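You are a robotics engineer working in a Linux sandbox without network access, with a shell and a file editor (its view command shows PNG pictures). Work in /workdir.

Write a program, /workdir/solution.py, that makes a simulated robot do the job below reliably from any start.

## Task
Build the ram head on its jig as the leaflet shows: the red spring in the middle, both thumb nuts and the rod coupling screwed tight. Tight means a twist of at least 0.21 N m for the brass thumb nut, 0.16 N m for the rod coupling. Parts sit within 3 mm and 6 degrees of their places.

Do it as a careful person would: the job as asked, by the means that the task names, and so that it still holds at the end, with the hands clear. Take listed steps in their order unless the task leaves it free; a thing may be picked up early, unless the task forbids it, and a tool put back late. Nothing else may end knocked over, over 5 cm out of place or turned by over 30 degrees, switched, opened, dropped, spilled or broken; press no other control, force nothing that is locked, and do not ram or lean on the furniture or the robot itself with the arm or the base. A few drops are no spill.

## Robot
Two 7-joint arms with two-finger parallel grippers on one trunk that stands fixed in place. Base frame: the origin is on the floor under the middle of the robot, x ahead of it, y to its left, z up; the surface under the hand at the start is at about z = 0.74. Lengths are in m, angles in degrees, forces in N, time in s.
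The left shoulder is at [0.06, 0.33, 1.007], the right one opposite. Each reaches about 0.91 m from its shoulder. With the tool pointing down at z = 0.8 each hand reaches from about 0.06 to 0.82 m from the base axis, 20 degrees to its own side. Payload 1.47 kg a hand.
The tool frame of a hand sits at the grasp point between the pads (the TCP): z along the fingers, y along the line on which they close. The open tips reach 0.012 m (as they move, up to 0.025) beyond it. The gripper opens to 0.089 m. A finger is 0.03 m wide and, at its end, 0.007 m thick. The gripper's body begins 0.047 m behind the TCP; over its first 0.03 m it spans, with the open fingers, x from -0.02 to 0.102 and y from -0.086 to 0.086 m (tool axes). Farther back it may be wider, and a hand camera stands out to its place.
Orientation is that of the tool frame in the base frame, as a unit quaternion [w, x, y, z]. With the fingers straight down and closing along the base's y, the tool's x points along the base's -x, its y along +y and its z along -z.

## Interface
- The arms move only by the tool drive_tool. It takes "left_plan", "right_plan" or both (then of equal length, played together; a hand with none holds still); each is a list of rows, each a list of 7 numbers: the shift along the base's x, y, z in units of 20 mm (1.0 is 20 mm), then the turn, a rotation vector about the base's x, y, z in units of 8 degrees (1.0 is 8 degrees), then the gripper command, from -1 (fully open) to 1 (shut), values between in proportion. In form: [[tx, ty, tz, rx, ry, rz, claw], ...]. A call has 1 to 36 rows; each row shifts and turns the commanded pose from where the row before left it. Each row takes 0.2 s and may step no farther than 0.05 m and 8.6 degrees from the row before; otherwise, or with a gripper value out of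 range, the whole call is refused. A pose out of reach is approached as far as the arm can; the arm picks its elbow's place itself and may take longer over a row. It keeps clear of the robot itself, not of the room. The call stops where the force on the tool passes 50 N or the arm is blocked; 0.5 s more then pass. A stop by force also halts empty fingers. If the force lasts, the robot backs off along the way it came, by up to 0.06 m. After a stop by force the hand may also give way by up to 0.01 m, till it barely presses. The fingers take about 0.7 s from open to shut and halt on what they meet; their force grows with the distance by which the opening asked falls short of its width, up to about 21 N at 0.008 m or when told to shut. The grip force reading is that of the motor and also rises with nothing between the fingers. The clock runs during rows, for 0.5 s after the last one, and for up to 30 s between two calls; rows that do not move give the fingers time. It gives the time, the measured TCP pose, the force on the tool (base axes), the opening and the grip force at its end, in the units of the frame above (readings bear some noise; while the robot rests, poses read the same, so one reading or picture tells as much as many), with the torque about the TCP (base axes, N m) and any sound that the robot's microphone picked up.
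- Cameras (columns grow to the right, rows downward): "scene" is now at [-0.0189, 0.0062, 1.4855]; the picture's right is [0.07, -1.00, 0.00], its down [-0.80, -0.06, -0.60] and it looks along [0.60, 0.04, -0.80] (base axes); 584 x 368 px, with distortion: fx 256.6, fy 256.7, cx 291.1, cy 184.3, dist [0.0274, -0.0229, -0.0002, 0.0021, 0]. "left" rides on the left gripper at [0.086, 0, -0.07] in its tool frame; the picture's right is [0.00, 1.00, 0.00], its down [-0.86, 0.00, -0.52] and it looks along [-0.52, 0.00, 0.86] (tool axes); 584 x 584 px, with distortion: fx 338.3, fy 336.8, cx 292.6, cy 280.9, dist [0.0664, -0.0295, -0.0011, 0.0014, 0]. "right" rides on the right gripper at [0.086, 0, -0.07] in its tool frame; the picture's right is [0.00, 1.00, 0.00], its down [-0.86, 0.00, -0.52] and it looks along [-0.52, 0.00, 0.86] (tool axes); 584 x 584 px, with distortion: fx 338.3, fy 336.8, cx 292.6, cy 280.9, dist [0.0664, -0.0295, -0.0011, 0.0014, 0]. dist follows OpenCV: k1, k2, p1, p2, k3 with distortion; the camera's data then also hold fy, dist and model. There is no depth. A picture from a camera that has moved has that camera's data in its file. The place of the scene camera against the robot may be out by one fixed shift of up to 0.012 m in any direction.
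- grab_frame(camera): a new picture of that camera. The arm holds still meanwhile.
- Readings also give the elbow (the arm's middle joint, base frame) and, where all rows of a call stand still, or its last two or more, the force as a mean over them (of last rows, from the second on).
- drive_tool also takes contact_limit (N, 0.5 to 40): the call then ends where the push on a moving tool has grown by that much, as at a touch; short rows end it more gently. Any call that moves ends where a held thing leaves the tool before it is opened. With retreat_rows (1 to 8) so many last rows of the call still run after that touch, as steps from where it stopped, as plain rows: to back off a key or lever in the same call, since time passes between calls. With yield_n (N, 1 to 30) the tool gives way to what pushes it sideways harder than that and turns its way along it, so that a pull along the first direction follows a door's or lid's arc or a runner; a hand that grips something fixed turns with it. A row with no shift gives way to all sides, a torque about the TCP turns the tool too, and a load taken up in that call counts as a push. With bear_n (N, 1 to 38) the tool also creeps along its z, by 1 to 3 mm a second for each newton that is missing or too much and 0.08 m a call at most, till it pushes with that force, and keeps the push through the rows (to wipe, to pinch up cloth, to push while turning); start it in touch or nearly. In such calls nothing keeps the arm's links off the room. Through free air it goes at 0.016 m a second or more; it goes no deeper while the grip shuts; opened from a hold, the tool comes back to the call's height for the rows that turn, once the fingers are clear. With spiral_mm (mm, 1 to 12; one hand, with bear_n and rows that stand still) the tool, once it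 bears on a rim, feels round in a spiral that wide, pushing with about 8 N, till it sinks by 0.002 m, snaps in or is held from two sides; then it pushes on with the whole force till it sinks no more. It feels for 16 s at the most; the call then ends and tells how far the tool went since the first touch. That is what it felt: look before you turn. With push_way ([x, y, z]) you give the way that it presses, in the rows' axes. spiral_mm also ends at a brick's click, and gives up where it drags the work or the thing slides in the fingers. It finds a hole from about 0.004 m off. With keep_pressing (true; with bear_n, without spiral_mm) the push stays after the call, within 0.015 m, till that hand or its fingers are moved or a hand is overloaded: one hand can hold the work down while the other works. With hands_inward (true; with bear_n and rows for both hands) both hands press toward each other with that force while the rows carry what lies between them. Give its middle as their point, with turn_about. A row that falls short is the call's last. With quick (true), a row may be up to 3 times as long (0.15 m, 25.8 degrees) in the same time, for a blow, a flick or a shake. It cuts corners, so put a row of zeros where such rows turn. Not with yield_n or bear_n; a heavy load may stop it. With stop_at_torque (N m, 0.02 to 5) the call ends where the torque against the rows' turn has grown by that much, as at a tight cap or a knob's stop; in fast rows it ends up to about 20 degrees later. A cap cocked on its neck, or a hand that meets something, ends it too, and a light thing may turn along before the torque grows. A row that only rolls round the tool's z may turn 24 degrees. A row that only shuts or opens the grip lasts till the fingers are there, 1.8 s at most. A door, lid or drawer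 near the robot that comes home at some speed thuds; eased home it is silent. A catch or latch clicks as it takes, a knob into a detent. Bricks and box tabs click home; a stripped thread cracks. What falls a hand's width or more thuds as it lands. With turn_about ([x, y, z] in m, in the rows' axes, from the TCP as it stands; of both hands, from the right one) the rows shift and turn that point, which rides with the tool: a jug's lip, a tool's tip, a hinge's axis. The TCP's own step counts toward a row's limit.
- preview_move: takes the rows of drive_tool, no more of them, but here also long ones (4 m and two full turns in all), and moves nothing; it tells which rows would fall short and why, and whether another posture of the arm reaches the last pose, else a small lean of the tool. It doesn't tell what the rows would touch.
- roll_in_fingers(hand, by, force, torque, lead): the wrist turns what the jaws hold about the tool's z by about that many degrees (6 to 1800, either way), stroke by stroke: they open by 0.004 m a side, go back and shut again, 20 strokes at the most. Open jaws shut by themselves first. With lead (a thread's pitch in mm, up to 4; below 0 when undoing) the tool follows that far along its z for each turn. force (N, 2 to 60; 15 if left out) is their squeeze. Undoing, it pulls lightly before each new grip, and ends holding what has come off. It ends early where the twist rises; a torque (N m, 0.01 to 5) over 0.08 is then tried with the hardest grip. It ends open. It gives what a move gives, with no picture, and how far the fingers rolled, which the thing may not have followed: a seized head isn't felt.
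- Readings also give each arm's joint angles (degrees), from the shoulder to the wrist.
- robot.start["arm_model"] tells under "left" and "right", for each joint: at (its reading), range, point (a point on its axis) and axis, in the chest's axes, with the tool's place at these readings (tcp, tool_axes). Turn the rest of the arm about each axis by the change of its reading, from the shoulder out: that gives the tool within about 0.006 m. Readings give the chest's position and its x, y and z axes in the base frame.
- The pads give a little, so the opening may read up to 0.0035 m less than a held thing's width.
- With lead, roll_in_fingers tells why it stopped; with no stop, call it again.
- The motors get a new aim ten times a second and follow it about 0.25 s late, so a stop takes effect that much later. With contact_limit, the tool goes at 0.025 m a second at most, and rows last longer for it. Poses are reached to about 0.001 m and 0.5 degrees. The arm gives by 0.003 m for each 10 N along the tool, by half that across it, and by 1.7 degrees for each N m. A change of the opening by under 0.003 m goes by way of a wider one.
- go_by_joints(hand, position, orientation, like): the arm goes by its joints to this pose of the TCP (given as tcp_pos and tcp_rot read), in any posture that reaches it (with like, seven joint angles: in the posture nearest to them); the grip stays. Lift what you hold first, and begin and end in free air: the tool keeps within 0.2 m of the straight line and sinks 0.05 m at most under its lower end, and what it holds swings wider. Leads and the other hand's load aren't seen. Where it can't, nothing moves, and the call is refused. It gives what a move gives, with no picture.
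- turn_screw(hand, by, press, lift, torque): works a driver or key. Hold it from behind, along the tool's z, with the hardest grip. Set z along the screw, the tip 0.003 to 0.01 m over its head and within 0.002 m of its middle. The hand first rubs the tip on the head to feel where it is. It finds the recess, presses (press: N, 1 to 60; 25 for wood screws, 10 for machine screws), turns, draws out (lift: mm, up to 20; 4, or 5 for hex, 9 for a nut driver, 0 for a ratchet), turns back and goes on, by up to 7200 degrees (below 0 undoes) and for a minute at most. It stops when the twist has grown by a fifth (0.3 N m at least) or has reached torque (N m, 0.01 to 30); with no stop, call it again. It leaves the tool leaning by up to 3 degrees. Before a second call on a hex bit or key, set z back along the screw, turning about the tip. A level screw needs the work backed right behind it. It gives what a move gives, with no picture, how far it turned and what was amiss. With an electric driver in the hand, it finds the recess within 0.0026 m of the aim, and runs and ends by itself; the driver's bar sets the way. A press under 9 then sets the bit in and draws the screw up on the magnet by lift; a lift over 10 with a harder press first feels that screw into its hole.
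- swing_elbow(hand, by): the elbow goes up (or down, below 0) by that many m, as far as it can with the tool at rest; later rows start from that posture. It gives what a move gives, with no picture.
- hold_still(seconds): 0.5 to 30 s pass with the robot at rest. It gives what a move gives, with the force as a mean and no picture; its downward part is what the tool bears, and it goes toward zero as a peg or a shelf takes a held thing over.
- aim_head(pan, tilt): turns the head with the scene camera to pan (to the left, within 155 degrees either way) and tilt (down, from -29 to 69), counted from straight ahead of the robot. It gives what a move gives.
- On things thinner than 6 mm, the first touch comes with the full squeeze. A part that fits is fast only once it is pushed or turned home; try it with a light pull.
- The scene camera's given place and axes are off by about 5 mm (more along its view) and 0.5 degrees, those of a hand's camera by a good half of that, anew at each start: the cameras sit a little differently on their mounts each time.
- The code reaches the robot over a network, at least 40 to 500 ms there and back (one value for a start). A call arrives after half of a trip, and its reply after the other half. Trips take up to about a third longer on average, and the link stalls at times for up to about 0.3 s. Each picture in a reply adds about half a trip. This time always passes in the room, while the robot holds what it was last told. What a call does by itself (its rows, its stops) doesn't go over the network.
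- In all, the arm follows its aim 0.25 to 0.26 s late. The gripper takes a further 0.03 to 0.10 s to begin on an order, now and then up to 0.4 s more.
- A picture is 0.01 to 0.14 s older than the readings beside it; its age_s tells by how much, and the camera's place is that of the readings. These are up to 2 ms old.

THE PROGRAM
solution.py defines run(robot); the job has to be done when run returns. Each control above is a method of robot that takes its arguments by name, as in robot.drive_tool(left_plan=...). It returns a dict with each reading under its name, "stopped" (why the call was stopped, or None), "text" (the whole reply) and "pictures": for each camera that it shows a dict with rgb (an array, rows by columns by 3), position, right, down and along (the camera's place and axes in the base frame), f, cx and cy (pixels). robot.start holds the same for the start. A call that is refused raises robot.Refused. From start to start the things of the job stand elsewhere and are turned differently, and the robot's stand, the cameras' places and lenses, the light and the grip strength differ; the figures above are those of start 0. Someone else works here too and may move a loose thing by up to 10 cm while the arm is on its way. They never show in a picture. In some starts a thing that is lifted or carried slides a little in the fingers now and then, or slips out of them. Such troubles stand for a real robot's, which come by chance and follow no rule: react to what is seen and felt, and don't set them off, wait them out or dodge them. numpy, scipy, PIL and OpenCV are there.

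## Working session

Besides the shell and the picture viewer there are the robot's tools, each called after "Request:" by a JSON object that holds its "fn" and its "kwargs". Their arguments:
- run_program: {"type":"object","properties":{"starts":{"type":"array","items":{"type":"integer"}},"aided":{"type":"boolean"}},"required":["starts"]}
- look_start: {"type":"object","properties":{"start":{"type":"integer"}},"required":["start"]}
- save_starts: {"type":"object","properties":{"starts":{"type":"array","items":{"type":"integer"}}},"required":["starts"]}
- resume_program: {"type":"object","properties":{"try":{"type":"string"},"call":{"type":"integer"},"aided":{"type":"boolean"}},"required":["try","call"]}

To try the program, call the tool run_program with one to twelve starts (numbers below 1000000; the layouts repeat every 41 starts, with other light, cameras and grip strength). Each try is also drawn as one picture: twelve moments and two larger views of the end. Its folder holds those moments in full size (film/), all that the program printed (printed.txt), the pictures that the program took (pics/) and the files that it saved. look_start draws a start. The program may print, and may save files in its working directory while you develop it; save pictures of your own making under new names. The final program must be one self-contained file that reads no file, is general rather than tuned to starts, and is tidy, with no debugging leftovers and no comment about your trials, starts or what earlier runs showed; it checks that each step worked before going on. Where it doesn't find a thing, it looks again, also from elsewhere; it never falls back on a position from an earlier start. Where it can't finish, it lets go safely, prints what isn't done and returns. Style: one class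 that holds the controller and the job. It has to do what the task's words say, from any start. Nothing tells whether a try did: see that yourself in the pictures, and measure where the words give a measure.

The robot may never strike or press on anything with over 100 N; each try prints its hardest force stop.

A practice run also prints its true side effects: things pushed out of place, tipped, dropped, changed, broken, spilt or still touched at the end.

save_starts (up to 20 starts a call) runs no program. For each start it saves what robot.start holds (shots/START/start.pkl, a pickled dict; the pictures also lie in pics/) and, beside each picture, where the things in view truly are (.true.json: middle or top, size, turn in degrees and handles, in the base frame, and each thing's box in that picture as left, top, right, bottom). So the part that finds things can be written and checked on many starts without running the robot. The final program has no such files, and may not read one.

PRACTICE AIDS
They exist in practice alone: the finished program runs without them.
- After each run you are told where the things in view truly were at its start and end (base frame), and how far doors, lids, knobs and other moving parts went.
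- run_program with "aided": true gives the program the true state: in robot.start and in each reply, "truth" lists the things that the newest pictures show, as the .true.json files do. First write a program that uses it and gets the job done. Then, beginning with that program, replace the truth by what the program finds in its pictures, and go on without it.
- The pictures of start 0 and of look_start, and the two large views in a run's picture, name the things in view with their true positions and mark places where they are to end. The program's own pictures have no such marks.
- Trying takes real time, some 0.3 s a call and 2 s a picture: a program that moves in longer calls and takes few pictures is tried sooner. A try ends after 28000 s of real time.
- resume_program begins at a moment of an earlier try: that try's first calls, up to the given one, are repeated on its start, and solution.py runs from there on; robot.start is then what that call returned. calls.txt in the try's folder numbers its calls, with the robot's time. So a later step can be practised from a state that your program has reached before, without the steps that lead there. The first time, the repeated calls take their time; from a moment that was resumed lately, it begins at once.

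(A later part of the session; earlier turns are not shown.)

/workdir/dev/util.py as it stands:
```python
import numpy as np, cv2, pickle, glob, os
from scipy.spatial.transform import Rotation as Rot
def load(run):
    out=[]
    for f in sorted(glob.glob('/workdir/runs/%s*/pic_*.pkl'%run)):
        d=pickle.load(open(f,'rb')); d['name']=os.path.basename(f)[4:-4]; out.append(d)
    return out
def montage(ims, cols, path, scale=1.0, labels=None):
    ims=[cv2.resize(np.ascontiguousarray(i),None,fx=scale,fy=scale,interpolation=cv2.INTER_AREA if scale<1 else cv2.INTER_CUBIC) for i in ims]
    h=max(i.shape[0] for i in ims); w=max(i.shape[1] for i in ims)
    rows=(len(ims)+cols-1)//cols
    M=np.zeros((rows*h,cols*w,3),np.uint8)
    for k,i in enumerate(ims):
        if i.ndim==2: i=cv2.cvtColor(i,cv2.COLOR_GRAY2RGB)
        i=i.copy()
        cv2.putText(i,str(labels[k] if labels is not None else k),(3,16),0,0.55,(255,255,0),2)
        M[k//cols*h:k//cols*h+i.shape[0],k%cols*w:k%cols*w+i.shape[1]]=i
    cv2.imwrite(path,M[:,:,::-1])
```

```bash
cd /workdir && ls -la . dev runs && cat dev/p0_head.py
```

```text
.:
total 40
drwxr-xr-x  7 agent agent 4096 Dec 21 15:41 .
drwxr-xr-x 22 root  root  4096 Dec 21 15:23 ..
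drwxr-xr-x  2 agent agent 4096 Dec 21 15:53 dev
drwxr-xr-x  2 agent agent 4096 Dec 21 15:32 pics
drwxr-xr-x 12 agent agent 4096 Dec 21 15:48 runs
drwxr-xr-x 22 agent agent 4096 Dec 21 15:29 shots
-rw-r--r--  1 agent agent 5101 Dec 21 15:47 solution.py
drwxr-xr-x  3 agent agent 4096 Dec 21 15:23 start0

dev:
total 96
drwxr-xr-x 2 agent agent  4096 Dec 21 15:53 .
drwxr-xr-x 7 agent agent  4096 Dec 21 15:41 ..
-rw-r--r-- 1 agent agent  1724 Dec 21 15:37 ba.py
-rw-r--r-- 1 agent agent   280 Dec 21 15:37 ba0.npy
-rw-r--r-- 1 agent agent   624 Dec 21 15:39 ba1.npy
-rw-r--r-- 1 agent agent  2064 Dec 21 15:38 ba2.py
-rw-r--r-- 1 agent agent  2159 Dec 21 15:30 base.py
-rw-r--r-- 1 agent agent   704 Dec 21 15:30 ex1.py
-rw-r--r-- 1 agent agent  1658 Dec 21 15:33 ex2.py
-rw-r--r-- 1 agent agent  1897 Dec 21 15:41 ex3.py
-rw-r--r-- 1 agent agent  1994 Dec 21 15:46 ex4.py
-rw-r--r-- 1 agent agent   948 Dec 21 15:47 jigs.py
-rw-r--r-- 1 agent agent  1387 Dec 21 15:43 lay.py
-rw-r--r-- 1 agent agent  3114 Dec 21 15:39 meas.py
-rw-r--r-- 1 agent agent  3550 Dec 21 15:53 p0_head.py
-rw-r--r-- 1 agent agent 20524 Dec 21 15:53 p2_vision.py
-rw-r--r-- 1 agent agent  2150 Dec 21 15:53 tv.py
-rw-r--r-- 1 agent agent   941 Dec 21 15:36 util.py
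-rw-r--r-- 1 agent agent  2940 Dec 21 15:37 vis0.py

runs:
total 48
drwxr-xr-x 12 agent agent 4096 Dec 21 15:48 .
drwxr-xr-x  7 agent agent 4096 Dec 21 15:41 ..
drwxr-xr-x  3 agent agent 4096 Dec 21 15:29 002_start1
drwxr-xr-x  4 agent agent 4096 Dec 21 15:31 003_start0
drwxr-xr-x  4 agent agent 4096 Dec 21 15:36 004_start0
drwxr-xr-x  4 agent agent 4096 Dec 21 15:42 005_start0
drwxr-xr-x  4 agent agent 4096 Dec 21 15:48 006_start14
drwxr-xr-x  4 agent agent 4096 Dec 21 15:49 006_start15
drwxr-xr-x  4 agent agent 4096 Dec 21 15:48 006_start18
drwxr-xr-x  4 agent agent 4096 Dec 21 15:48 006_start2
drwxr-xr-x  4 agent agent 4096 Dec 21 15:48 006_start7
drwxr-xr-x  4 agent agent 4096 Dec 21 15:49 006_start8
"""Build the press ram head on its jig, step by step as the leaflet shows."""

import itertools
from types import SimpleNamespace as Record

import cv2
import numpy as np
from scipy import ndimage
from scipy.optimize import least_squares
from scipy.spatial.transform import Rotation

MM = 0.001
UP = np.array([0.0, 0.0, 1.0])
SIDE = {"left": 1, "right": -1}
BENCH_Z = 0.74
AREA = (0.15, 1.05, -0.75, 0.75)  # x and y limits of the part of the bench that is mapped
CELL = 2 * MM

# The jig, measured from the bench.
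GUIDE_TOP, GUIDE_RADIUS = 52 * MM, 76 * MM
HOLE_RING, HOLE_RADIUS = 41.5 * MM, 8.5 * MM
STUD_OFFSET, STUD_RADIUS, STUD_TOP = 62 * MM, 4 * MM, 109.5 * MM
FOOT_HALF, FOOT_TOP = 88 * MM, 11 * MM
RACK_TOP = 32 * MM
LEAFLET_SLOPE = 2.9
HOLES = [(0.0, 0.0)] + [(HOLE_RING * np.cos(a), HOLE_RING * np.sin(a))
                        for a in np.radians(np.arange(0, 360, 60))]


def shape(body, holes=(), face=0, grip=0, colour="grey", count=0):
    """A turned part, in mm: stacked cylinders (radius, bottom, top) and holes (x, y, radius).

    The holes open in the top of cylinder `face`; the fingers hold cylinder `grip`.
    """
    body = np.array(body, float) * MM
    return Record(body=body, holes=np.array(holes, float).reshape(-1, 3) * MM, face=body[face],
                  grip=body[grip], height=body[:, 2].max(), radius=body[:, 0].max(),
                  colour=colour, count=count)


SHAPES = {
    "punch": shape([(8, 0, 39), (11, 39, 49), (4.3, 49, 59.5)], face=1, grip=1, count=7),
    "red spring": shape([(9.8, 0, 25)], [(0, 0, 5)], colour="red", count=1),
    "yellow spring": shape([(9.8, 0, 25)], [(0, 0, 5)], colour="yellow", count=6),
    "sleeve": shape([(8.8, 0, 36)], [(0, 0, 4.7)], count=2),
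    "back plate": shape([(75.7, 0, 7), (13.8, 7, 29), (4, 29, 40.5)],
                        [(0, 62, 5), (0, -62, 5)], grip=1, count=1),
    "thumb nut": shape([(13.3, 0, 16)], [(0, 0, 4.8)], colour="yellow", count=2),
    "coupling": shape([(15, 0, 18), (6.5, 18, 28), (10.9, 28, 34)], face=2, count=1),
    "guide": shape([(75.6, 42, 52)], [(x / MM, y / MM, 8.5) for x, y in HOLES]),
    "stud": shape([(4, 52, 109)]),
}
LOOSE = [kind for kind, form in SHAPES.items() if form.count]


def unit(v):
    return v / np.linalg.norm(v, axis=-1, keepdims=True)


def frame(position, rotation=np.eye(3)):
    pose = np.eye(4)
    pose[:3, :3], pose[:3, 3] = rotation, position
    return pose


def carry(pose, points):
    """Points given in a pose's axes, expressed in its parent's."""
    return np.asarray(points) @ pose[:3, :3].T + pose[:3, 3]


def turn(vector):
    return Rotation.from_rotvec(vector).as_matrix()


def about_z(degrees):
    return turn(np.radians(degrees) * UP)


def nudge(pose, twist, pivot):
    """Shift a pose by twist[:3] and turn it by twist[3:] about a pivot."""
    rotation = turn(twist[3:])
    return frame(pivot + twist[:3] + rotation @ (pose[:3, 3] - pivot), rotation @ pose[:3, :3])


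def slide(direction):
    return np.r_[direction, 0.0, 0.0, 0.0]


def swivel(axis):
    return np.r_[0.0, 0.0, 0.0, axis]


def attitude(yaw, tilt):
    """Tool axes: fingers down, leant about their closing line (camera up), then yawed."""
    return about_z(yaw) @ turn([0.0, np.radians(tilt), 0.0]) @ np.diag([-1.0, 1.0, -1.0])


def lean(pose):
    """Degrees by which a pose's z axis is off the vertical."""
    return np.degrees(np.arccos(np.clip(pose[2, 2], -1.0, 1.0)))


def apart(a, b):
    """Level distance between two points."""
    return float(np.hypot(a[0] - b[0], a[1] - b[1]))
```

```bash
cd /workdir && cat dev/p2_vision.py && cat dev/tv.py && cat dev/base.py
```

```text
    # ------------------------------------------------------------------ pictures

    def make_view(self, hand, picture, gap):
        """Prepare a hand camera's picture: its edges, its colours and where it is not blocked."""
        left, _, right = np.linalg.svd(np.array([picture[k] for k in ("right", "down", "along")]).T)
        view = Record(hand=hand, given=frame(picture["position"], left @ right), gap=gap,
                      focal=np.array([picture["f"], picture.get("fy", picture["f"])]),
                      centre=np.array([picture["cx"], picture["cy"]]),
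                      dist=np.array(picture.get("dist", np.zeros(5)), float),
                      rgb=np.asarray(picture["rgb"], np.float32))
        view.tensor, view.edges = self.edge_field(view.rgb)
        self.mount(view)
        logs = np.log(cv2.GaussianBlur(view.rgb, (0, 0), 1.0) + 6.0)
        view.chroma = logs[..., [0, 2]] - logs[..., 1:2]
        return view

    def mount(self, view):
        """Place a view by its camera's calibration and mask the gripper out of it."""
        view.pose = view.given @ self.mount_error[view.hand]
        view.free = np.ones(view.rgb.shape[:2], np.uint8)
        tool = view.given @ np.linalg.inv(self.camera_in_tool[view.hand])
        for low, high in self.gripper_boxes(view.gap)[:-3]:
            corners = np.array(list(itertools.product(*zip(low - MM, high + MM))))
            pixels = self.project(view, carry(tool, corners), clip=False)
            cv2.fillConvexPoly(view.free, cv2.convexHull(pixels.astype(np.int32)), 0)
        view.free[int(0.925 * len(view.free)):] = 0
        view.free = cv2.erode(view.free, np.ones((7, 7)), borderValue=0)

    @staticmethod
    def project(view, points, pose=None, clip=True):
        """Pixels of points in the base frame; points far outside the view go to (-1, -1)."""
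        pose = view.pose if pose is None else pose
        local = (points - pose[:3, 3]) @ pose[:3, :3]
        depth = np.maximum(local[..., 2], 5 * MM)
        x, y = local[..., 0] / depth, local[..., 1] / depth
        wide = x * x + y * y
        r2 = np.minimum(wide, 2.0)
        k1, k2, p1, p2, k3 = view.dist
        radial = 1 + r2 * (k1 + r2 * (k2 + r2 * k3))
        pixels = np.stack([x * radial + 2 * p1 * x * y + p2 * (r2 + 2 * x * x),
                           y * radial + p1 * (r2 + 2 * y * y) + 2 * p2 * x * y], -1)
        pixels = pixels * view.focal + view.centre
        return np.where((wide < 2.0)[..., None], pixels, -1.0) if clip else pixels

    @staticmethod
    def sample(image, pixels):
        """Image values at any array of pixel positions; zero outside."""
        flat = pixels.reshape(-1, 2).astype(np.float32)
        padded = np.pad(flat, ((0, -len(flat) % 256 + 256), (0, 0))).reshape(-1, 256, 2)
        values = cv2.remap(image, padded, None, cv2.INTER_LINEAR)
        values = values.reshape((-1,) + image.shape[2:])[:len(flat)]
        return values.reshape(pixels.shape[:-1] + image.shape[2:])

    @staticmethod
    def edge_field(rgb):
        """The colour gradient's tensor, and its direction (doubled angle) scaled to 1 on edges."""
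        smooth = cv2.GaussianBlur(rgb, (0, 0), 0.8)
        gx, gy = (cv2.Scharr(smooth, cv2.CV_32F, *d, scale=1 / 32) for d in ((1, 0), (0, 1)))
        xx, yy, xy = ((a * b).mean(-1) for a, b in ((gx, gx), (gy, gy), (gx, gy)))
        floor = (1.3 + 0.012 * smooth.mean(-1)) ** 2
        peak = cv2.dilate(xx + yy, np.ones((3, 3))) + floor
        return np.dstack([xx, yy, xy]), np.dstack([xx - yy, 2 * xy]) / peak[..., None]

    def learn_mat(self, views):
        """Take the commonest chroma that each camera sees on the bench as the mat's."""
        for hand in SIDE:
            chroma = np.concatenate([v.chroma[v.free > 0][::7] for v in views if v.hand == hand])
            counts, *bins = np.histogram2d(*chroma.T, bins=100, range=[(-1.25, 1.25)] * 2)
            best = np.unravel_index(ndimage.gaussian_filter(counts, 1.5).argmax(), counts.shape)
            self.mat[hand] = np.array([b[i] + 0.0125 for b, i in zip(bins, best)], np.float32)

    def colour_mask(self, view, colour):
        """Where a view shows a colour, judged against the mat so that a colour cast drops out."""
        red, blue = np.moveaxis(view.chroma - self.mat[view.hand], -1, 0)
        mask = {"mat": lambda: (abs(red) < 0.11) & (abs(blue) < 0.1),
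                "yellow": lambda: (red > 0.2) & (blue < -0.12) & (red < 0.62 - 0.4 * blue),
                "red": lambda: (red > 0.62 - 0.4 * blue) & (red > 0.65),
                "blue": lambda: blue > 0.42 + 0.3 * np.maximum(red - 0.2, 0.0),
                "grey": lambda: (red > 0.09) & (red < 0.62) & (blue > -0.08) & (blue < 0.45)}[colour]()
        return mask.astype(np.float32)

    # ------------------------------------------------------------------ fitting shapes

    @staticmethod
    def hidden(form, points, eye):
        """Which points a shape hides from an eye, all in the shape's axes."""
        ray = eye - points
        rise = np.where(abs(ray[:, 2]) < 1e-9, 1e-9, ray[:, 2])
        nearest = -(points[:, :2] * ray[:, :2]).sum(1) / ((ray[:, :2] ** 2).sum(1) + 1e-12)
        covered = np.zeros(len(points), bool)
        for radius, bottom, top in form.body:
            ends = (np.array([[bottom + 0.2 * MM], [top - 0.2 * MM]]) - points[:, 2]) / rise
            start, end = np.maximum(ends.min(0), 0.0), np.minimum(ends.max(0), 1.0)
            closest = points[:, :2] + np.clip(nearest, start, end)[:, None] * ray[:, :2]
            covered |= (start < end) & (np.hypot(*closest.T) < radius - 0.2 * MM)
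        return covered

    def outline(self, kind, pose, view, masked=True):
        """The edges that a shape shows in a view: points in its axes, image normals, weights."""
        form = SHAPES[kind]
        eye = carry(np.linalg.inv(pose), view.pose[:3, 3])
        circles = [(0.0, 0.0, r, z, 1.0 if z == form.face[2] else 0.4)
                   for r, bottom, top in form.body for z in (bottom, top)]
        circles += [(x, y, r, form.face[2 if eye[2] > 0 else 1], 1.0) for x, y, r in form.holes]
        pieces = []
        for x, y, r, z, weight in circles:
            angle = np.linspace(0, 2 * np.pi, int(np.clip(r / MM * 3.5, 16, 60)), endpoint=False)
            cos, sin, one = np.cos(angle), np.sin(angle), np.ones_like(angle)
            pieces.append(np.c_[x + r * cos, y + r * sin, z * one, -sin, cos, 0 * one, weight * one])
        for (r, bottom, top), side in itertools.product(form.body, (1, -1)):
            angle = np.arctan2(eye[1], eye[0]) + side * np.arccos(min(r / np.hypot(*eye[:2]), 1.0))
            steep = np.hypot(*eye[:2]) / np.linalg.norm(eye)
            pieces += [[[r * np.cos(angle), r * np.sin(angle), z, 0, 0, 1, 0.7 * steep]]
                       for z in np.arange(bottom + MM, top - 0.5 * MM, 2 * MM)]
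        table = np.concatenate(pieces)
        table = table[~self.hidden(form, table[:, :3], eye)]
        pixels = self.project(view, carry(pose, table[:, :3]))
        along = self.project(view, carry(pose, table[:, :3] + 0.1 * MM * table[:, 3:6])) - pixels
        seen = (pixels > 3).all(1) & (pixels < np.array(view.free.shape[::-1]) - 4).all(1)
        if masked:
            seen &= self.sample(view.free, pixels) > 0
        normals = unit(along[:, ::-1] * [1, -1] + 1e-12)
        return Record(points=table[seen, :3], normals=normals[seen], weights=table[seen, 6],
                      share=table[seen, 6].sum() / table[:, 6].sum())

    def agreement(self, view, line, poses):
        """How well an outline lies on the picture's edges at each of some poses; 1 is best."""
        points = line.points @ np.swapaxes(poses[:, :3, :3], 1, 2) + poses[:, None, :3, 3]
        nx, ny = line.normals.T
        wanted = np.c_[nx * nx - ny * ny, 2 * nx * ny] * line.weights[:, None]
        found = self.sample(view.edges, self.project(view, points))
        return (found * wanted).sum((1, 2)) / max(line.weights.sum(), 1e-9)

    def edge_points(self, view, line, pose, reach):
        """The picture's nearest edge along each normal of an outline, with a weight for it."""
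        pixels = self.project(view, carry(pose, line.points))
        offsets = np.linspace(-reach, reach, int(8 * reach) + 1)
        tensor = self.sample(view.tensor, pixels[:, None] + line.normals[:, None] * offsets[:, None])
        nx, ny = line.normals.T[..., None]
        energy = tensor[..., 0] * nx * nx + tensor[..., 1] * ny * ny + 2 * tensor[..., 2] * nx * ny
        strength = ndimage.gaussian_filter1d(np.sqrt(np.maximum(energy, 0.0)), 2.0, axis=1)
        peaks = (strength[:, 1:-1] >= strength[:, :-2]) & (strength[:, 1:-1] > strength[:, 2:])
        merit = peaks * strength[:, 1:-1] * np.exp(-0.5 * (offsets[1:-1] / (0.6 * reach)) ** 2)
        best = merit.argmax(1) + 1
        before, top, after = (strength[np.arange(len(best)), best + i] for i in (-1, 0, 1))
        fraction = np.clip(0.5 * (after - before) / np.maximum(2 * top - before - after, 1e-6), -1, 1)
        offset = offsets[best] + fraction * (offsets[1] - offsets[0])
        weight = np.sqrt(line.weights) * top / (top + 3.0) * (merit.max(1) > 0)
        return pixels + line.normals * offset[:, None], weight

    def fit(self, kind, pose, views, freedoms, masked=True):
        """Lay a shape on the edges in some views; returns its pose and the agreement.

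        Each freedom is (twist, range, step): the range is searched in such steps, and it
        also tells how far the given pose is trusted. Turns are about the grip band.
        """
        pivot = carry(pose, [0.0, 0.0, SHAPES[kind].grip[1:].mean()])
        basis = np.array([twist for twist, _, _ in freedoms])
        ranges = np.array([span for _, span, _ in freedoms])
        views = [v for v in views if self.outline(kind, pose, v, masked).share > 0.5]
        if not views:
            return pose, 0.0

        def lines_at(amounts):
            return [self.outline(kind, nudge(pose, amounts @ basis, pivot), v, masked) for v in views]

        def scores(amounts, lines):
            twists = amounts @ basis
            poses = np.tile(np.eye(4), (len(twists), 1, 1))
            rotations = turn(twists[:, 3:])
            poses[:, :3, :3] = rotations @ pose[:3, :3]
            poses[:, :3, 3] = pivot + twists[:, :3] + rotations @ (pose[:3, 3] - pivot)
            return np.mean([self.agreement(v, line, poses) for v, line in zip(views, lines)], 0)

        grid = np.array(list(itertools.product(*[
            np.arange(-int(span / step), int(span / step) + 1) * step for _, span, step in freedoms])))
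        merit = scores(grid, lines_at(0 * ranges)) - 0.02 * np.linalg.norm(grid / ranges, axis=1)
        amounts = grid[merit.argmax()]
        for reach in (3.0, 2.0, 1.5):
            lines = lines_at(amounts)
            now = nudge(pose, amounts @ basis, pivot)
            found = [self.edge_points(v, line, now, reach) for v, line in zip(views, lines)]

            def misfit(trial):
                moved = nudge(pose, (trial * ranges) @ basis, pivot)
                return np.concatenate([0.5 * trial] + [
                    weight * ((self.project(v, carry(moved, line.points)) - pixels) * line.normals).sum(1)
                    for v, line, (pixels, weight) in zip(views, lines, found)])

            amounts = least_squares(misfit, amounts / ranges, loss="cauchy", f_scale=0.5,
                                    max_nfev=12).x * ranges
        return nudge(pose, amounts @ basis, pivot), float(scores(amounts[None], lines_at(amounts))[0])

    @staticmethod
    def level_freedoms(span, step=MM):
        return [(slide([1.0, 0.0, 0.0]), span, step), (slide([0.0, 1.0, 0.0]), span, step)]

    def colour_share(self, kind, pose, views):
        """The share of a shape's face (its side, if it lies) that shows the shape's colour."""
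        form = SHAPES[kind]
        radius, bottom, top = form.face
        if lean(pose) < 45:
            angle = np.linspace(0, 2 * np.pi, 16, endpoint=False)
            points = carry(pose, np.c_[0.77 * radius * np.c_[np.cos(angle), np.sin(angle)],
                                       np.full(16, top)])
        else:
            points = np.concatenate([carry(pose, np.linspace(b + MM, t - MM, 6)[:, None] * UP)
                                     for _, b, t in form.body])
        shown = seen = 0.0
        for view in views:
            pixels = self.project(view, points)
            free = self.sample(view.free, pixels)
            shown += (self.sample(self.colour_mask(view, form.colour), pixels) * free).sum()
            seen += free.sum()
        return shown / max(seen, 1.0)

    # ------------------------------------------------------------------ finding things

    @staticmethod
    def grid(area, step, z):
        x, y = np.meshgrid(np.arange(area[0], area[1], step), np.arange(area[2], area[3], step),
                           indexing="ij")
        return np.dstack([x, y, np.full_like(x, z)]).astype(np.float32)

    def circle_map(self, views, area, z, patterns, step):
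        """For each pattern of level circles at height z: how well the views show it, cell by cell."""
        points = self.grid(area, step, z)
        total = np.zeros((len(patterns),) + points.shape[:2], np.float32)
        count = np.zeros_like(total)
        kernels = []
        for circles in patterns:
            half = int(max(np.hypot(x, y) + r for x, y, r in circles) / step) + 2
            dx, dy = np.mgrid[-half:half + 1, -half:half + 1] * step
            ring = [np.maximum(1 - abs(np.hypot(dx - x, dy - y) - r) / step, 0) for x, y, r in circles]
            twice = [2 * np.arctan2(dx - x, dy - y) for x, y, _ in circles]
            kernels.append([(sum(w * f(a) for w, a in zip(ring, twice)) / np.sum(ring)).astype(np.float32)
                            for f in (np.cos, np.sin, np.ones_like)])
        for view in views:
            height = view.pose[2, 3] - z
            near = [np.flatnonzero(abs(axis - c) < 1.1 * height) for axis, c in
                    ((points[:, 0, 0], view.pose[0, 3]), (points[0, :, 1], view.pose[1, 3]))]
            if min(map(len, near)) < 8:
                continue
            window = np.s_[near[0][0]:near[0][-1] + 1, near[1][0]:near[1][-1] + 1]
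            pixels = self.project(view, points[window]).astype(np.float32)
            free = cv2.remap(view.free, pixels, None, cv2.INTER_NEAREST).astype(np.float32)
            edges = self.edge_field(cv2.remap(view.rgb, pixels, None, cv2.INTER_LINEAR))[1]
            for i, (cos, sin, ring) in enumerate(kernels):
                score = (cv2.filter2D(edges[..., 0] * free, -1, cos, borderType=cv2.BORDER_CONSTANT)
                         + cv2.filter2D(edges[..., 1] * free, -1, sin, borderType=cv2.BORDER_CONSTANT))
                seen = cv2.filter2D(free, -1, ring, borderType=cv2.BORDER_CONSTANT)
                total[i][window] += score * (seen > 0.6)
                count[i][window] += seen * (seen > 0.6)
        return points, total / (count + 0.1)

    def find_jig(self, views):
        """The rough pose of the jig, from the view that shows its seven holes best."""
        yaws = np.arange(-30, 30, 6)
        patterns = [[(*(about_z(yaw)[:2, :2] @ hole), HOLE_RADIUS) for hole in HOLES] for yaw in yaws]
        best, pose = 0.4, None
        for view in views:
            points, score = self.circle_map([view], AREA, BENCH_Z + GUIDE_TOP, patterns, 2.5 * MM)
            if score.max() > best:
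                best = score.max()
                k, i, j = np.unravel_index(score.argmax(), score.shape)
                pose = frame([*points[i, j, :2], BENCH_Z], about_z(yaws[k]))
        return pose

    def calibrate(self, views):
        """Solve for the jig's pose and both cameras' mounting errors from views of the holes."""
        pivot = self.jig[:3, 3].copy()
        spread = np.r_[0.02, 0.02, 0.5 * MM, 0.1, ([4 * MM] * 3 + [0.006] * 3) * 2]

        def unpack(trial):
            v = trial * spread
            errors = {hand: frame(e[:3], turn(e[3:])) for hand, e in zip(SIDE, v[4:].reshape(2, 6))}
            return nudge(first, np.r_[v[:3], 0.0, 0.0, v[3]], pivot), errors

        first, trial = self.jig, np.zeros(16)
        for span in (14 * MM, 2 * MM):
            sights = []
            for view in views:
                freedoms = self.level_freedoms(span) + [(swivel(UP), 4.5 * span, 0.03),
                                                        (slide(UP), span / 2, 2 * span)]
                pose, score = self.fit("guide", self.jig, [view], freedoms)
                if score > 0.3:
                    line = self.outline("guide", pose, view)
                    pixels, weight = self.edge_points(view, line, pose, 1.5)
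                    holes = np.hypot(*line.points[:, :2].T) < 0.9 * GUIDE_RADIUS
                    sights.append((view, line, pixels, weight * np.where(holes, 1.0, 0.3)))
            if any(sum(s[0].hand == hand for s in sights) < 3 for hand in SIDE):
                return False

            def misfit(trial):
                jig, errors = unpack(trial)
                return np.concatenate([3.0 * trial] + [weight * (line.normals * (self.project(
                    view, carry(jig, line.points), view.given @ errors[view.hand]) - pixels)).sum(1)
                    for view, line, pixels, weight in sights])

            trial = least_squares(misfit, trial, loss="soft_l1", f_scale=1.5).x
            self.jig, self.mount_error = unpack(trial)
            for view in views:
                self.mount(view)

        def studs_seen(jig):
            poses = [jig @ frame([0.0, y, 0.0]) for y in (STUD_OFFSET, -STUD_OFFSET)]
            return sum(self.agreement(v, self.outline("stud", pose, v), pose[None])[0]
                       for pose in poses for v in views)

        self.jig = max((self.jig @ frame(np.zeros(3), about_z(a)) for a in (0, 60, -60)), key=studs_seen)
        self.bench = self.jig[2, 3]
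        return True

    def nearest_views(self, views, point, count):
        """The views that show a point, those that show it largest first."""
        showing = [v for v in views if self.sample(v.free, self.project(v, point)[None])[0]]
        return sorted(showing, key=lambda v: np.linalg.norm(v.pose[:3, 3] - point))[:count]

    def plate_turn(self, pose, views):
        """The back plate's pose, turned so that its two holes lie where the views show them."""
        poses = np.array([pose @ frame(np.zeros(3), about_z(a)) for a in np.arange(0, 180, 1.0)])

        def score(candidate):
            return sum(self.agreement(v, self.outline("back plate", candidate, v), candidate[None])[0]
                       for v in views)

        return max(poses, key=score)

    def standing_freedoms(self, kind, span):
        spin = [(swivel(UP), 0.06, 0.02)] if kind == "back plate" else []
        return self.level_freedoms(span) + spin

    def find_standing(self, views, area):
        """All parts that stand upright in an area, by the rings that their tops show."""
        found = []
        for kind in LOOSE:
            form = SHAPES[kind]
            radius, _, top = form.face
            circles = [(0.0, 0.0, radius)] + [tuple(h) for h in form.holes if h[1] == 0]
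            points, (score,) = self.circle_map(views, area, self.bench + top + MM, [circles],
                                               max(1.25 * MM, radius / 30))
            peaks = np.argwhere((score > 0.22) & (score == ndimage.maximum_filter(score, 9)))
            for i, j in sorted(peaks, key=lambda p: -score[tuple(p)])[:60]:
                pose = frame([*points[i, j, :2], self.bench])
                near = self.nearest_views(views, points[i, j], 4)
                if self.on_jig(pose[:3, 3], -2 * MM) or self.colour_share(kind, pose, near) < 0.6:
                    continue
                if kind == "back plate":
                    pose = self.plate_turn(pose, near[:2])
                freedoms = self.standing_freedoms(kind, 3 * MM)
                if len(near) > 1:
                    freedoms.append((slide(UP), 4 * MM, 4 * MM))
                pose, agreement = self.fit(kind, pose, near, freedoms)
                found.append(Record(kind=kind, pose=pose, score=agreement, ring=score[i, j], n=len(near)))
        return found

    def on_jig(self, point, margin):
        """Whether a point lies over the jig's guide plate, widened by a margin."""
        return apart(point, self.jig[:3, 3]) < GUIDE_RADIUS + margin

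import sys, json, time; sys.path.insert(0,'/workdir/dev')
from util import *
np.set_printoptions(suppress=True,precision=4,linewidth=170)
src=open('/workdir/dev/p0_head.py').read()+'class T:\n'+open('/workdir/dev/p2_vision.py').read()+'''
    @staticmethod
    def tip_depth(gap):
        return 0.055*np.sqrt(1-((gap/2-0.009)/0.055)**2)-0.030
    def gripper_boxes(self, gap):
        tip=self.tip_depth(gap); out=[]
        for half,thick,lo,hi in [(15,7.5,0,21),(16,11,19,38),(18,21,36,52),(18,35,50,72)]:
            for s in (1,-1):
                ys=sorted([s*gap/2,s*(gap/2+thick*MM)])
                out.append((np.array([-half*MM,ys[0],tip-hi*MM]),np.array([half*MM,ys[1],tip-lo*MM])))
        return out+[None]*3
'''
exec(src)
def mk():
    t=T(); t.mount_error={h:np.eye(4) for h in SIDE}; t.mat={}
    c=frame([0.086,0,-0.07],np.array([[0,1,0],[-0.856,0,-0.517],[-0.517,0,0.856]]).T)
    t.camera_in_tool={h:c for h in SIDE}
    return t
def prep(s):
    t=mk()
    fs=sorted(glob.glob('/workdir/runs/006_start%d/pic_*.pkl'%s))
    V=[t.make_view(f.split('_')[-1][:-4],pickle.load(open(f,'rb'))['pic'],0.089) for f in fs]
    sur=V[:6]+V[10:16]; cal=V[6:10]+V[16:]
    t0=time.time(); t.learn_mat(sur); t.jig=t.find_jig(sur); t1=time.time()
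    j0=t.jig[:3,3].copy(); ok=t.calibrate(V); t2=time.time()
    print(s,t.mat['left'],t.mat['right'],j0,ok,t.jig[:3,3],'yaw %.2f'%np.degrees(t.jig[1,0]),'%.1f %.1f s'%(t1-t0,t2-t1))
    for h in SIDE: print('   ',h,t.mount_error[h][:3,3]*1000,Rotation.from_matrix(t.mount_error[h][:3,:3]).as_rotvec(degrees=True))
    return t,V
def truth(s): return json.load(open('/workdir/shots/%d/pics/000_scene.true.json'%s))['things']
if __name__=='__main__':
  for s in map(int,sys.argv[1:]):
    t,V=prep(s); t0=time.time()
    F=t.find_standing(V,AREA); print('%.1f s'%(time.time()-t0))
    th=truth(s)
    for f in sorted(F,key=lambda f:-f.score):
        p=f.pose[:3,3]; n=min(th,key=lambda a:apart(a['centre'],p))
        if f.score>0.2: print('  %-13s'%f.kind,p,'s %.2f ring %.2f n %d'%(f.score,f.ring,f.n),(n['name'],((p[:2]-n['centre'][:2])*1000).round(1)) if apart(n['centre'],p)<0.015 else '')
import numpy as np, cv2, pickle
from scipy.spatial.transform import Rotation as Rot

def quat_to_R(q):
    return Rot.from_quat([q[1], q[2], q[3], q[0]]).as_matrix()
def R_to_quat(R):
    q = Rot.from_matrix(R).as_quat()
    return [float(q[3]), float(q[0]), float(q[1]), float(q[2])]
DOWN = np.diag([-1., 1., -1.])
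def Rz(d): return Rot.from_euler('z', d, degrees=True).as_matrix()
def Ry(d): return Rot.from_euler('y', d, degrees=True).as_matrix()
def Rx(d): return Rot.from_euler('x', d, degrees=True).as_matrix()

class B:
    def __init__(s, robot):
        s.r = robot; s.last = robot.start
        s.grip = {'left': -1., 'right': -1.}
        s.n = 0
    def pose(s, h):
        return np.array(s.last[h+'_tcp_pos'], float), quat_to_R(s.last[h+'_tcp_rot'])
    def rows(s, h, p, R, step=0.04, ang=8.0, g=None, p0=None, R0=None):
        if p0 is None: p0, R0 = s.pose(h)
        if R is None: R = R0
        d = np.array(p) - p0
        rv = Rot.from_matrix(R @ R0.T).as_rotvec(degrees=True)
        n = int(max(1, np.ceil(np.linalg.norm(d)/step), np.ceil(np.linalg.norm(rv)/ang)))
        if g is not None: s.grip[h] = g
        return [[*map(float, d/n/0.02), *map(float, rv/n/8), float(s.grip[h])] for _ in range(n)]
    def drive(s, h, rows, **kw):
        for i in range(0, len(rows), 36):
            s.last = s.r.drive_tool(**{h+'_plan': rows[i:i+36]}, **kw)
            if s.last['stopped']:
                print('stopped', s.last['stopped']); break
        return s.last
    def move(s, h, p, R=None, step=0.04, g=None, **kw):
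        r = s.drive(h, s.rows(h, p, R, step, g=g), **kw)
        q, Q = s.pose(h)
        print(h, 'to', np.round(p, 4), 'err', np.round((q-np.array(p))*1000, 1), 'ang', None if R is None else np.round(Rot.from_matrix(Q@R.T).as_rotvec(degrees=True), 2), r[h+'_joint angles'], 't', r['t'])
        return r
    def snap(s, cam, name=None):
        r = s.r.grab_frame(camera=cam)
        pic = r['pictures'][cam]
        s.n += 1
        with open('pic_%02d_%s.pkl' % (s.n, name or cam), 'wb') as f:
            pickle.dump({'pic': pic, 'read': {k: v for k, v in r.items() if k != 'pictures'}}, f)
        return pic
```

View /workdir/start0/pics/000_scene.png

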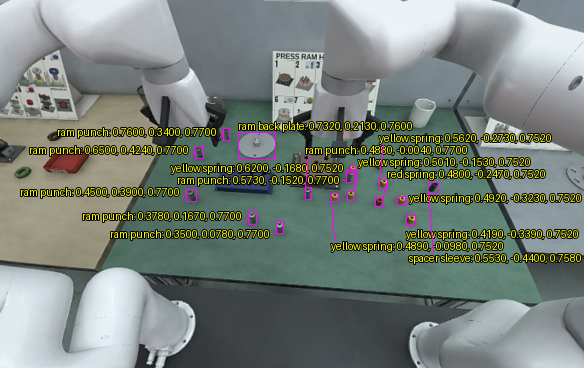

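```bash
cd /workdir && cat dev/util.py dev/ex4.py && ls runs/006_start2 runs/006_start2/pics runs/005_start0 runs/004_start0 && python3 -c "
import sys; sys.path.insert(0,'dev')
from util import *
import glob,pickle,cv2,numpy as np
fs=sorted(glob.glob('runs/006_start2/pic_*.pkl'))
ims=[pickle.load(open(f,'rb'))['pic']['rgb'] for f in fs]
ims=[cv2.resize(np.asarray(i),(390,390),interpolation=cv2.INTER_AREA) for i in ims]
rows=[np.hstack(ims[i:i+5]) for i in range(0,20,5)]
cv2.imwrite('pics/m.png',np.vstack(rows)[...,::-1])
"
```

```text
import numpy as np, cv2, pickle, glob, os
from scipy.spatial.transform import Rotation as Rot
def load(run):
    out=[]
    for f in sorted(glob.glob('/workdir/runs/%s*/pic_*.pkl'%run)):
        d=pickle.load(open(f,'rb')); d['name']=os.path.basename(f)[4:-4]; out.append(d)
    return out
def montage(ims, cols, path, scale=1.0, labels=None):
    ims=[cv2.resize(np.ascontiguousarray(i),None,fx=scale,fy=scale,interpolation=cv2.INTER_AREA if scale<1 else cv2.INTER_CUBIC) for i in ims]
    h=max(i.shape[0] for i in ims); w=max(i.shape[1] for i in ims)
    rows=(len(ims)+cols-1)//cols
    M=np.zeros((rows*h,cols*w,3),np.uint8)
    for k,i in enumerate(ims):
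        if i.ndim==2: i=cv2.cvtColor(i,cv2.COLOR_GRAY2RGB)
        i=i.copy()
        cv2.putText(i,str(labels[k] if labels is not None else k),(3,16),0,0.55,(255,255,0),2)
        M[k//cols*h:k//cols*h+i.shape[0],k%cols*w:k%cols*w+i.shape[1]]=i
    cv2.imwrite(path,M[:,:,::-1])
def run(robot):
    b = B(robot)
    yawof = {'left': 0., 'right': 0.}; tiltof = dict(yawof)
    def go(h, p, yaw, tilt):
        p0, _ = b.pose(h); y0, t0 = yawof[h], tiltof[h]
        n = int(np.ceil(max(np.linalg.norm(np.array(p) - p0) / 0.045, np.hypot(yaw - y0, tilt - t0) / 8.3, 1)))
        rows = []; pp, RR = b.pose(h)
        for i in range(1, n + 1):
            s = i / n
            q = p0 + s * (np.array(p) - p0); Q = Rz(y0 + s * (yaw - y0)) @ Ry(t0 + s * (tilt - t0)) @ DOWN
            rows += b.rows(h, q, Q, step=0.05, ang=8.55, p0=pp, R0=RR); pp, RR = q, Q
        b.drive(h, rows + [[0, 0, 0, 0, 0, 0, b.grip[h]]]); yawof[h], tiltof[h] = yaw, tilt
        q, Q = b.pose(h)
        print(h, np.round(p, 3), round(yaw), tilt, 'err', np.round((q - pp) * 1000, 1), b.last[h + '_joint angles'], b.last['t'])
    def camgo(h, cam, yaw, tilt):
        R = Rz(yaw) @ Ry(tilt) @ DOWN
        go(h, np.array(cam) - R @ np.array([0.086, 0, -0.07]), yaw, tilt)
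        return b.snap(h)
    J = JIG[min(JIG, key=lambda k: np.abs(np.array(k) - np.r_[robot.start['truth'][0]['centre'][:2], robot.start['truth'][1]['centre'][:2]]).sum())]
    go('left', [0.33, 0.45, 1.05], 90, 0)
    for h, s in (('right', -1), ('left', 1)):
        go(h, [0.4, s * 0.35, 1.05], s * 90, 0)
        for x, y, t in [(0.58, 0.47, 5), (0.58, 0.28, 5), (0.58, 0.09, 5), (0.70, 0.09, 35), (0.70, 0.28, 35), (0.70, 0.47, 35)]:
            camgo(h, [x, s * y, 1.08], s * 180, t)
        S = np.array([0.06, s * 0.33]); d = np.array(J) - S; az = np.degrees(np.arctan2(d[1], d[0])); u = d / np.linalg.norm(d)
        for psi, tilt, hgt, pull in [(260, 0, 0.2, 0.07), (180, 30, 0.2, 0.02), (100, 0, 0.2, 0.07), (35, 0, 0.19, 0.06)]:
            yaw = az + s * psi
            R = Rz(yaw) @ Ry(tilt) @ DOWN
            al = R @ np.array([-0.38, 0, 0.925])
            cam = np.r_[np.array(J) - u * pull, 0.792] + al * hgt / al[2]
            camgo(h, cam, yaw, tilt)
        go(h, [0.33, s * 0.45, 1.05], s * 90, 0)
runs/004_start0:
calls.txt
film
film.png
pic_01_right.pkl
pic_02_right.pkl
pic_03_right.pkl
pic_04_right.pkl
pic_05_right.pkl
pic_06_right.pkl
pic_07_right.pkl
pic_08_right.pkl
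pic_09_right.pkl
pic_10_right.pkl
pic_11_right.pkl
pic_12_right.pkl
pic_13_right.pkl
pic_14_right.pkl
pic_15_right.pkl
pic_16_right.pkl
pic_17_left.pkl
pic_18_left.pkl
pic_19_left.pkl
pic_20_left.pkl
pic_21_left.pkl
pic_22_left.pkl
pic_23_left.pkl
pic_24_left.pkl
pic_25_left.pkl
pic_26_left.pkl
pic_27_left.pkl
pic_28_left.pkl
pic_29_left.pkl
pic_30_left.pkl
pic_31_left.pkl
pic_32_left.pkl
pic_33_left.pkl
pic_34_left.pkl
pic_35_scene.pkl
pics
printed.txt
solution.py

runs/005_start0:
calls.txt
film
film.png
pic_01_left.pkl
pic_02_left.pkl
pic_03_left.pkl
pic_04_left.pkl
pic_05_right.pkl
pic_06_right.pkl
pic_07_left.pkl
pic_08_left.pkl
pic_09_left.pkl
pics
printed.txt
solution.py

runs/006_start2:
calls.txt
film
film.png
pic_01_right.pkl
pic_02_right.pkl
pic_03_right.pkl
pic_04_right.pkl
pic_05_right.pkl
pic_06_right.pkl
pic_07_right.pkl
pic_08_right.pkl
pic_09_right.pkl
pic_10_right.pkl
pic_11_left.pkl
pic_12_left.pkl
pic_13_left.pkl
pic_14_left.pkl
pic_15_left.pkl
pic_16_left.pkl
pic_17_left.pkl
pic_18_left.pkl
pic_19_left.pkl
pic_20_left.pkl
pics
printed.txt
solution.py

runs/006_start2/pics:
000_left.json
000_left.png
000_right.json
000_right.png
000_scene.json
000_scene.png
005_right.json
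005_right.png
008_right.json
008_right.png
010_right.json
010_right.png
012_right.json
012_right.png
015_right.json
015_right.png
017_right.json
017_right.png
020_right.json
020_right.png
022_right.json
022_right.png
025_right.json
025_right.png
027_right.json
027_right.png
032_left.json
032_left.png
035_left.json
035_left.png
037_left.json
037_left.png
039_left.json
039_left.png
042_left.json
042_left.png
044_left.json
044_left.png
047_left.json
047_left.png
049_left.json
049_left.png
052_left.json
052_left.png
054_left.json
054_left.png
```

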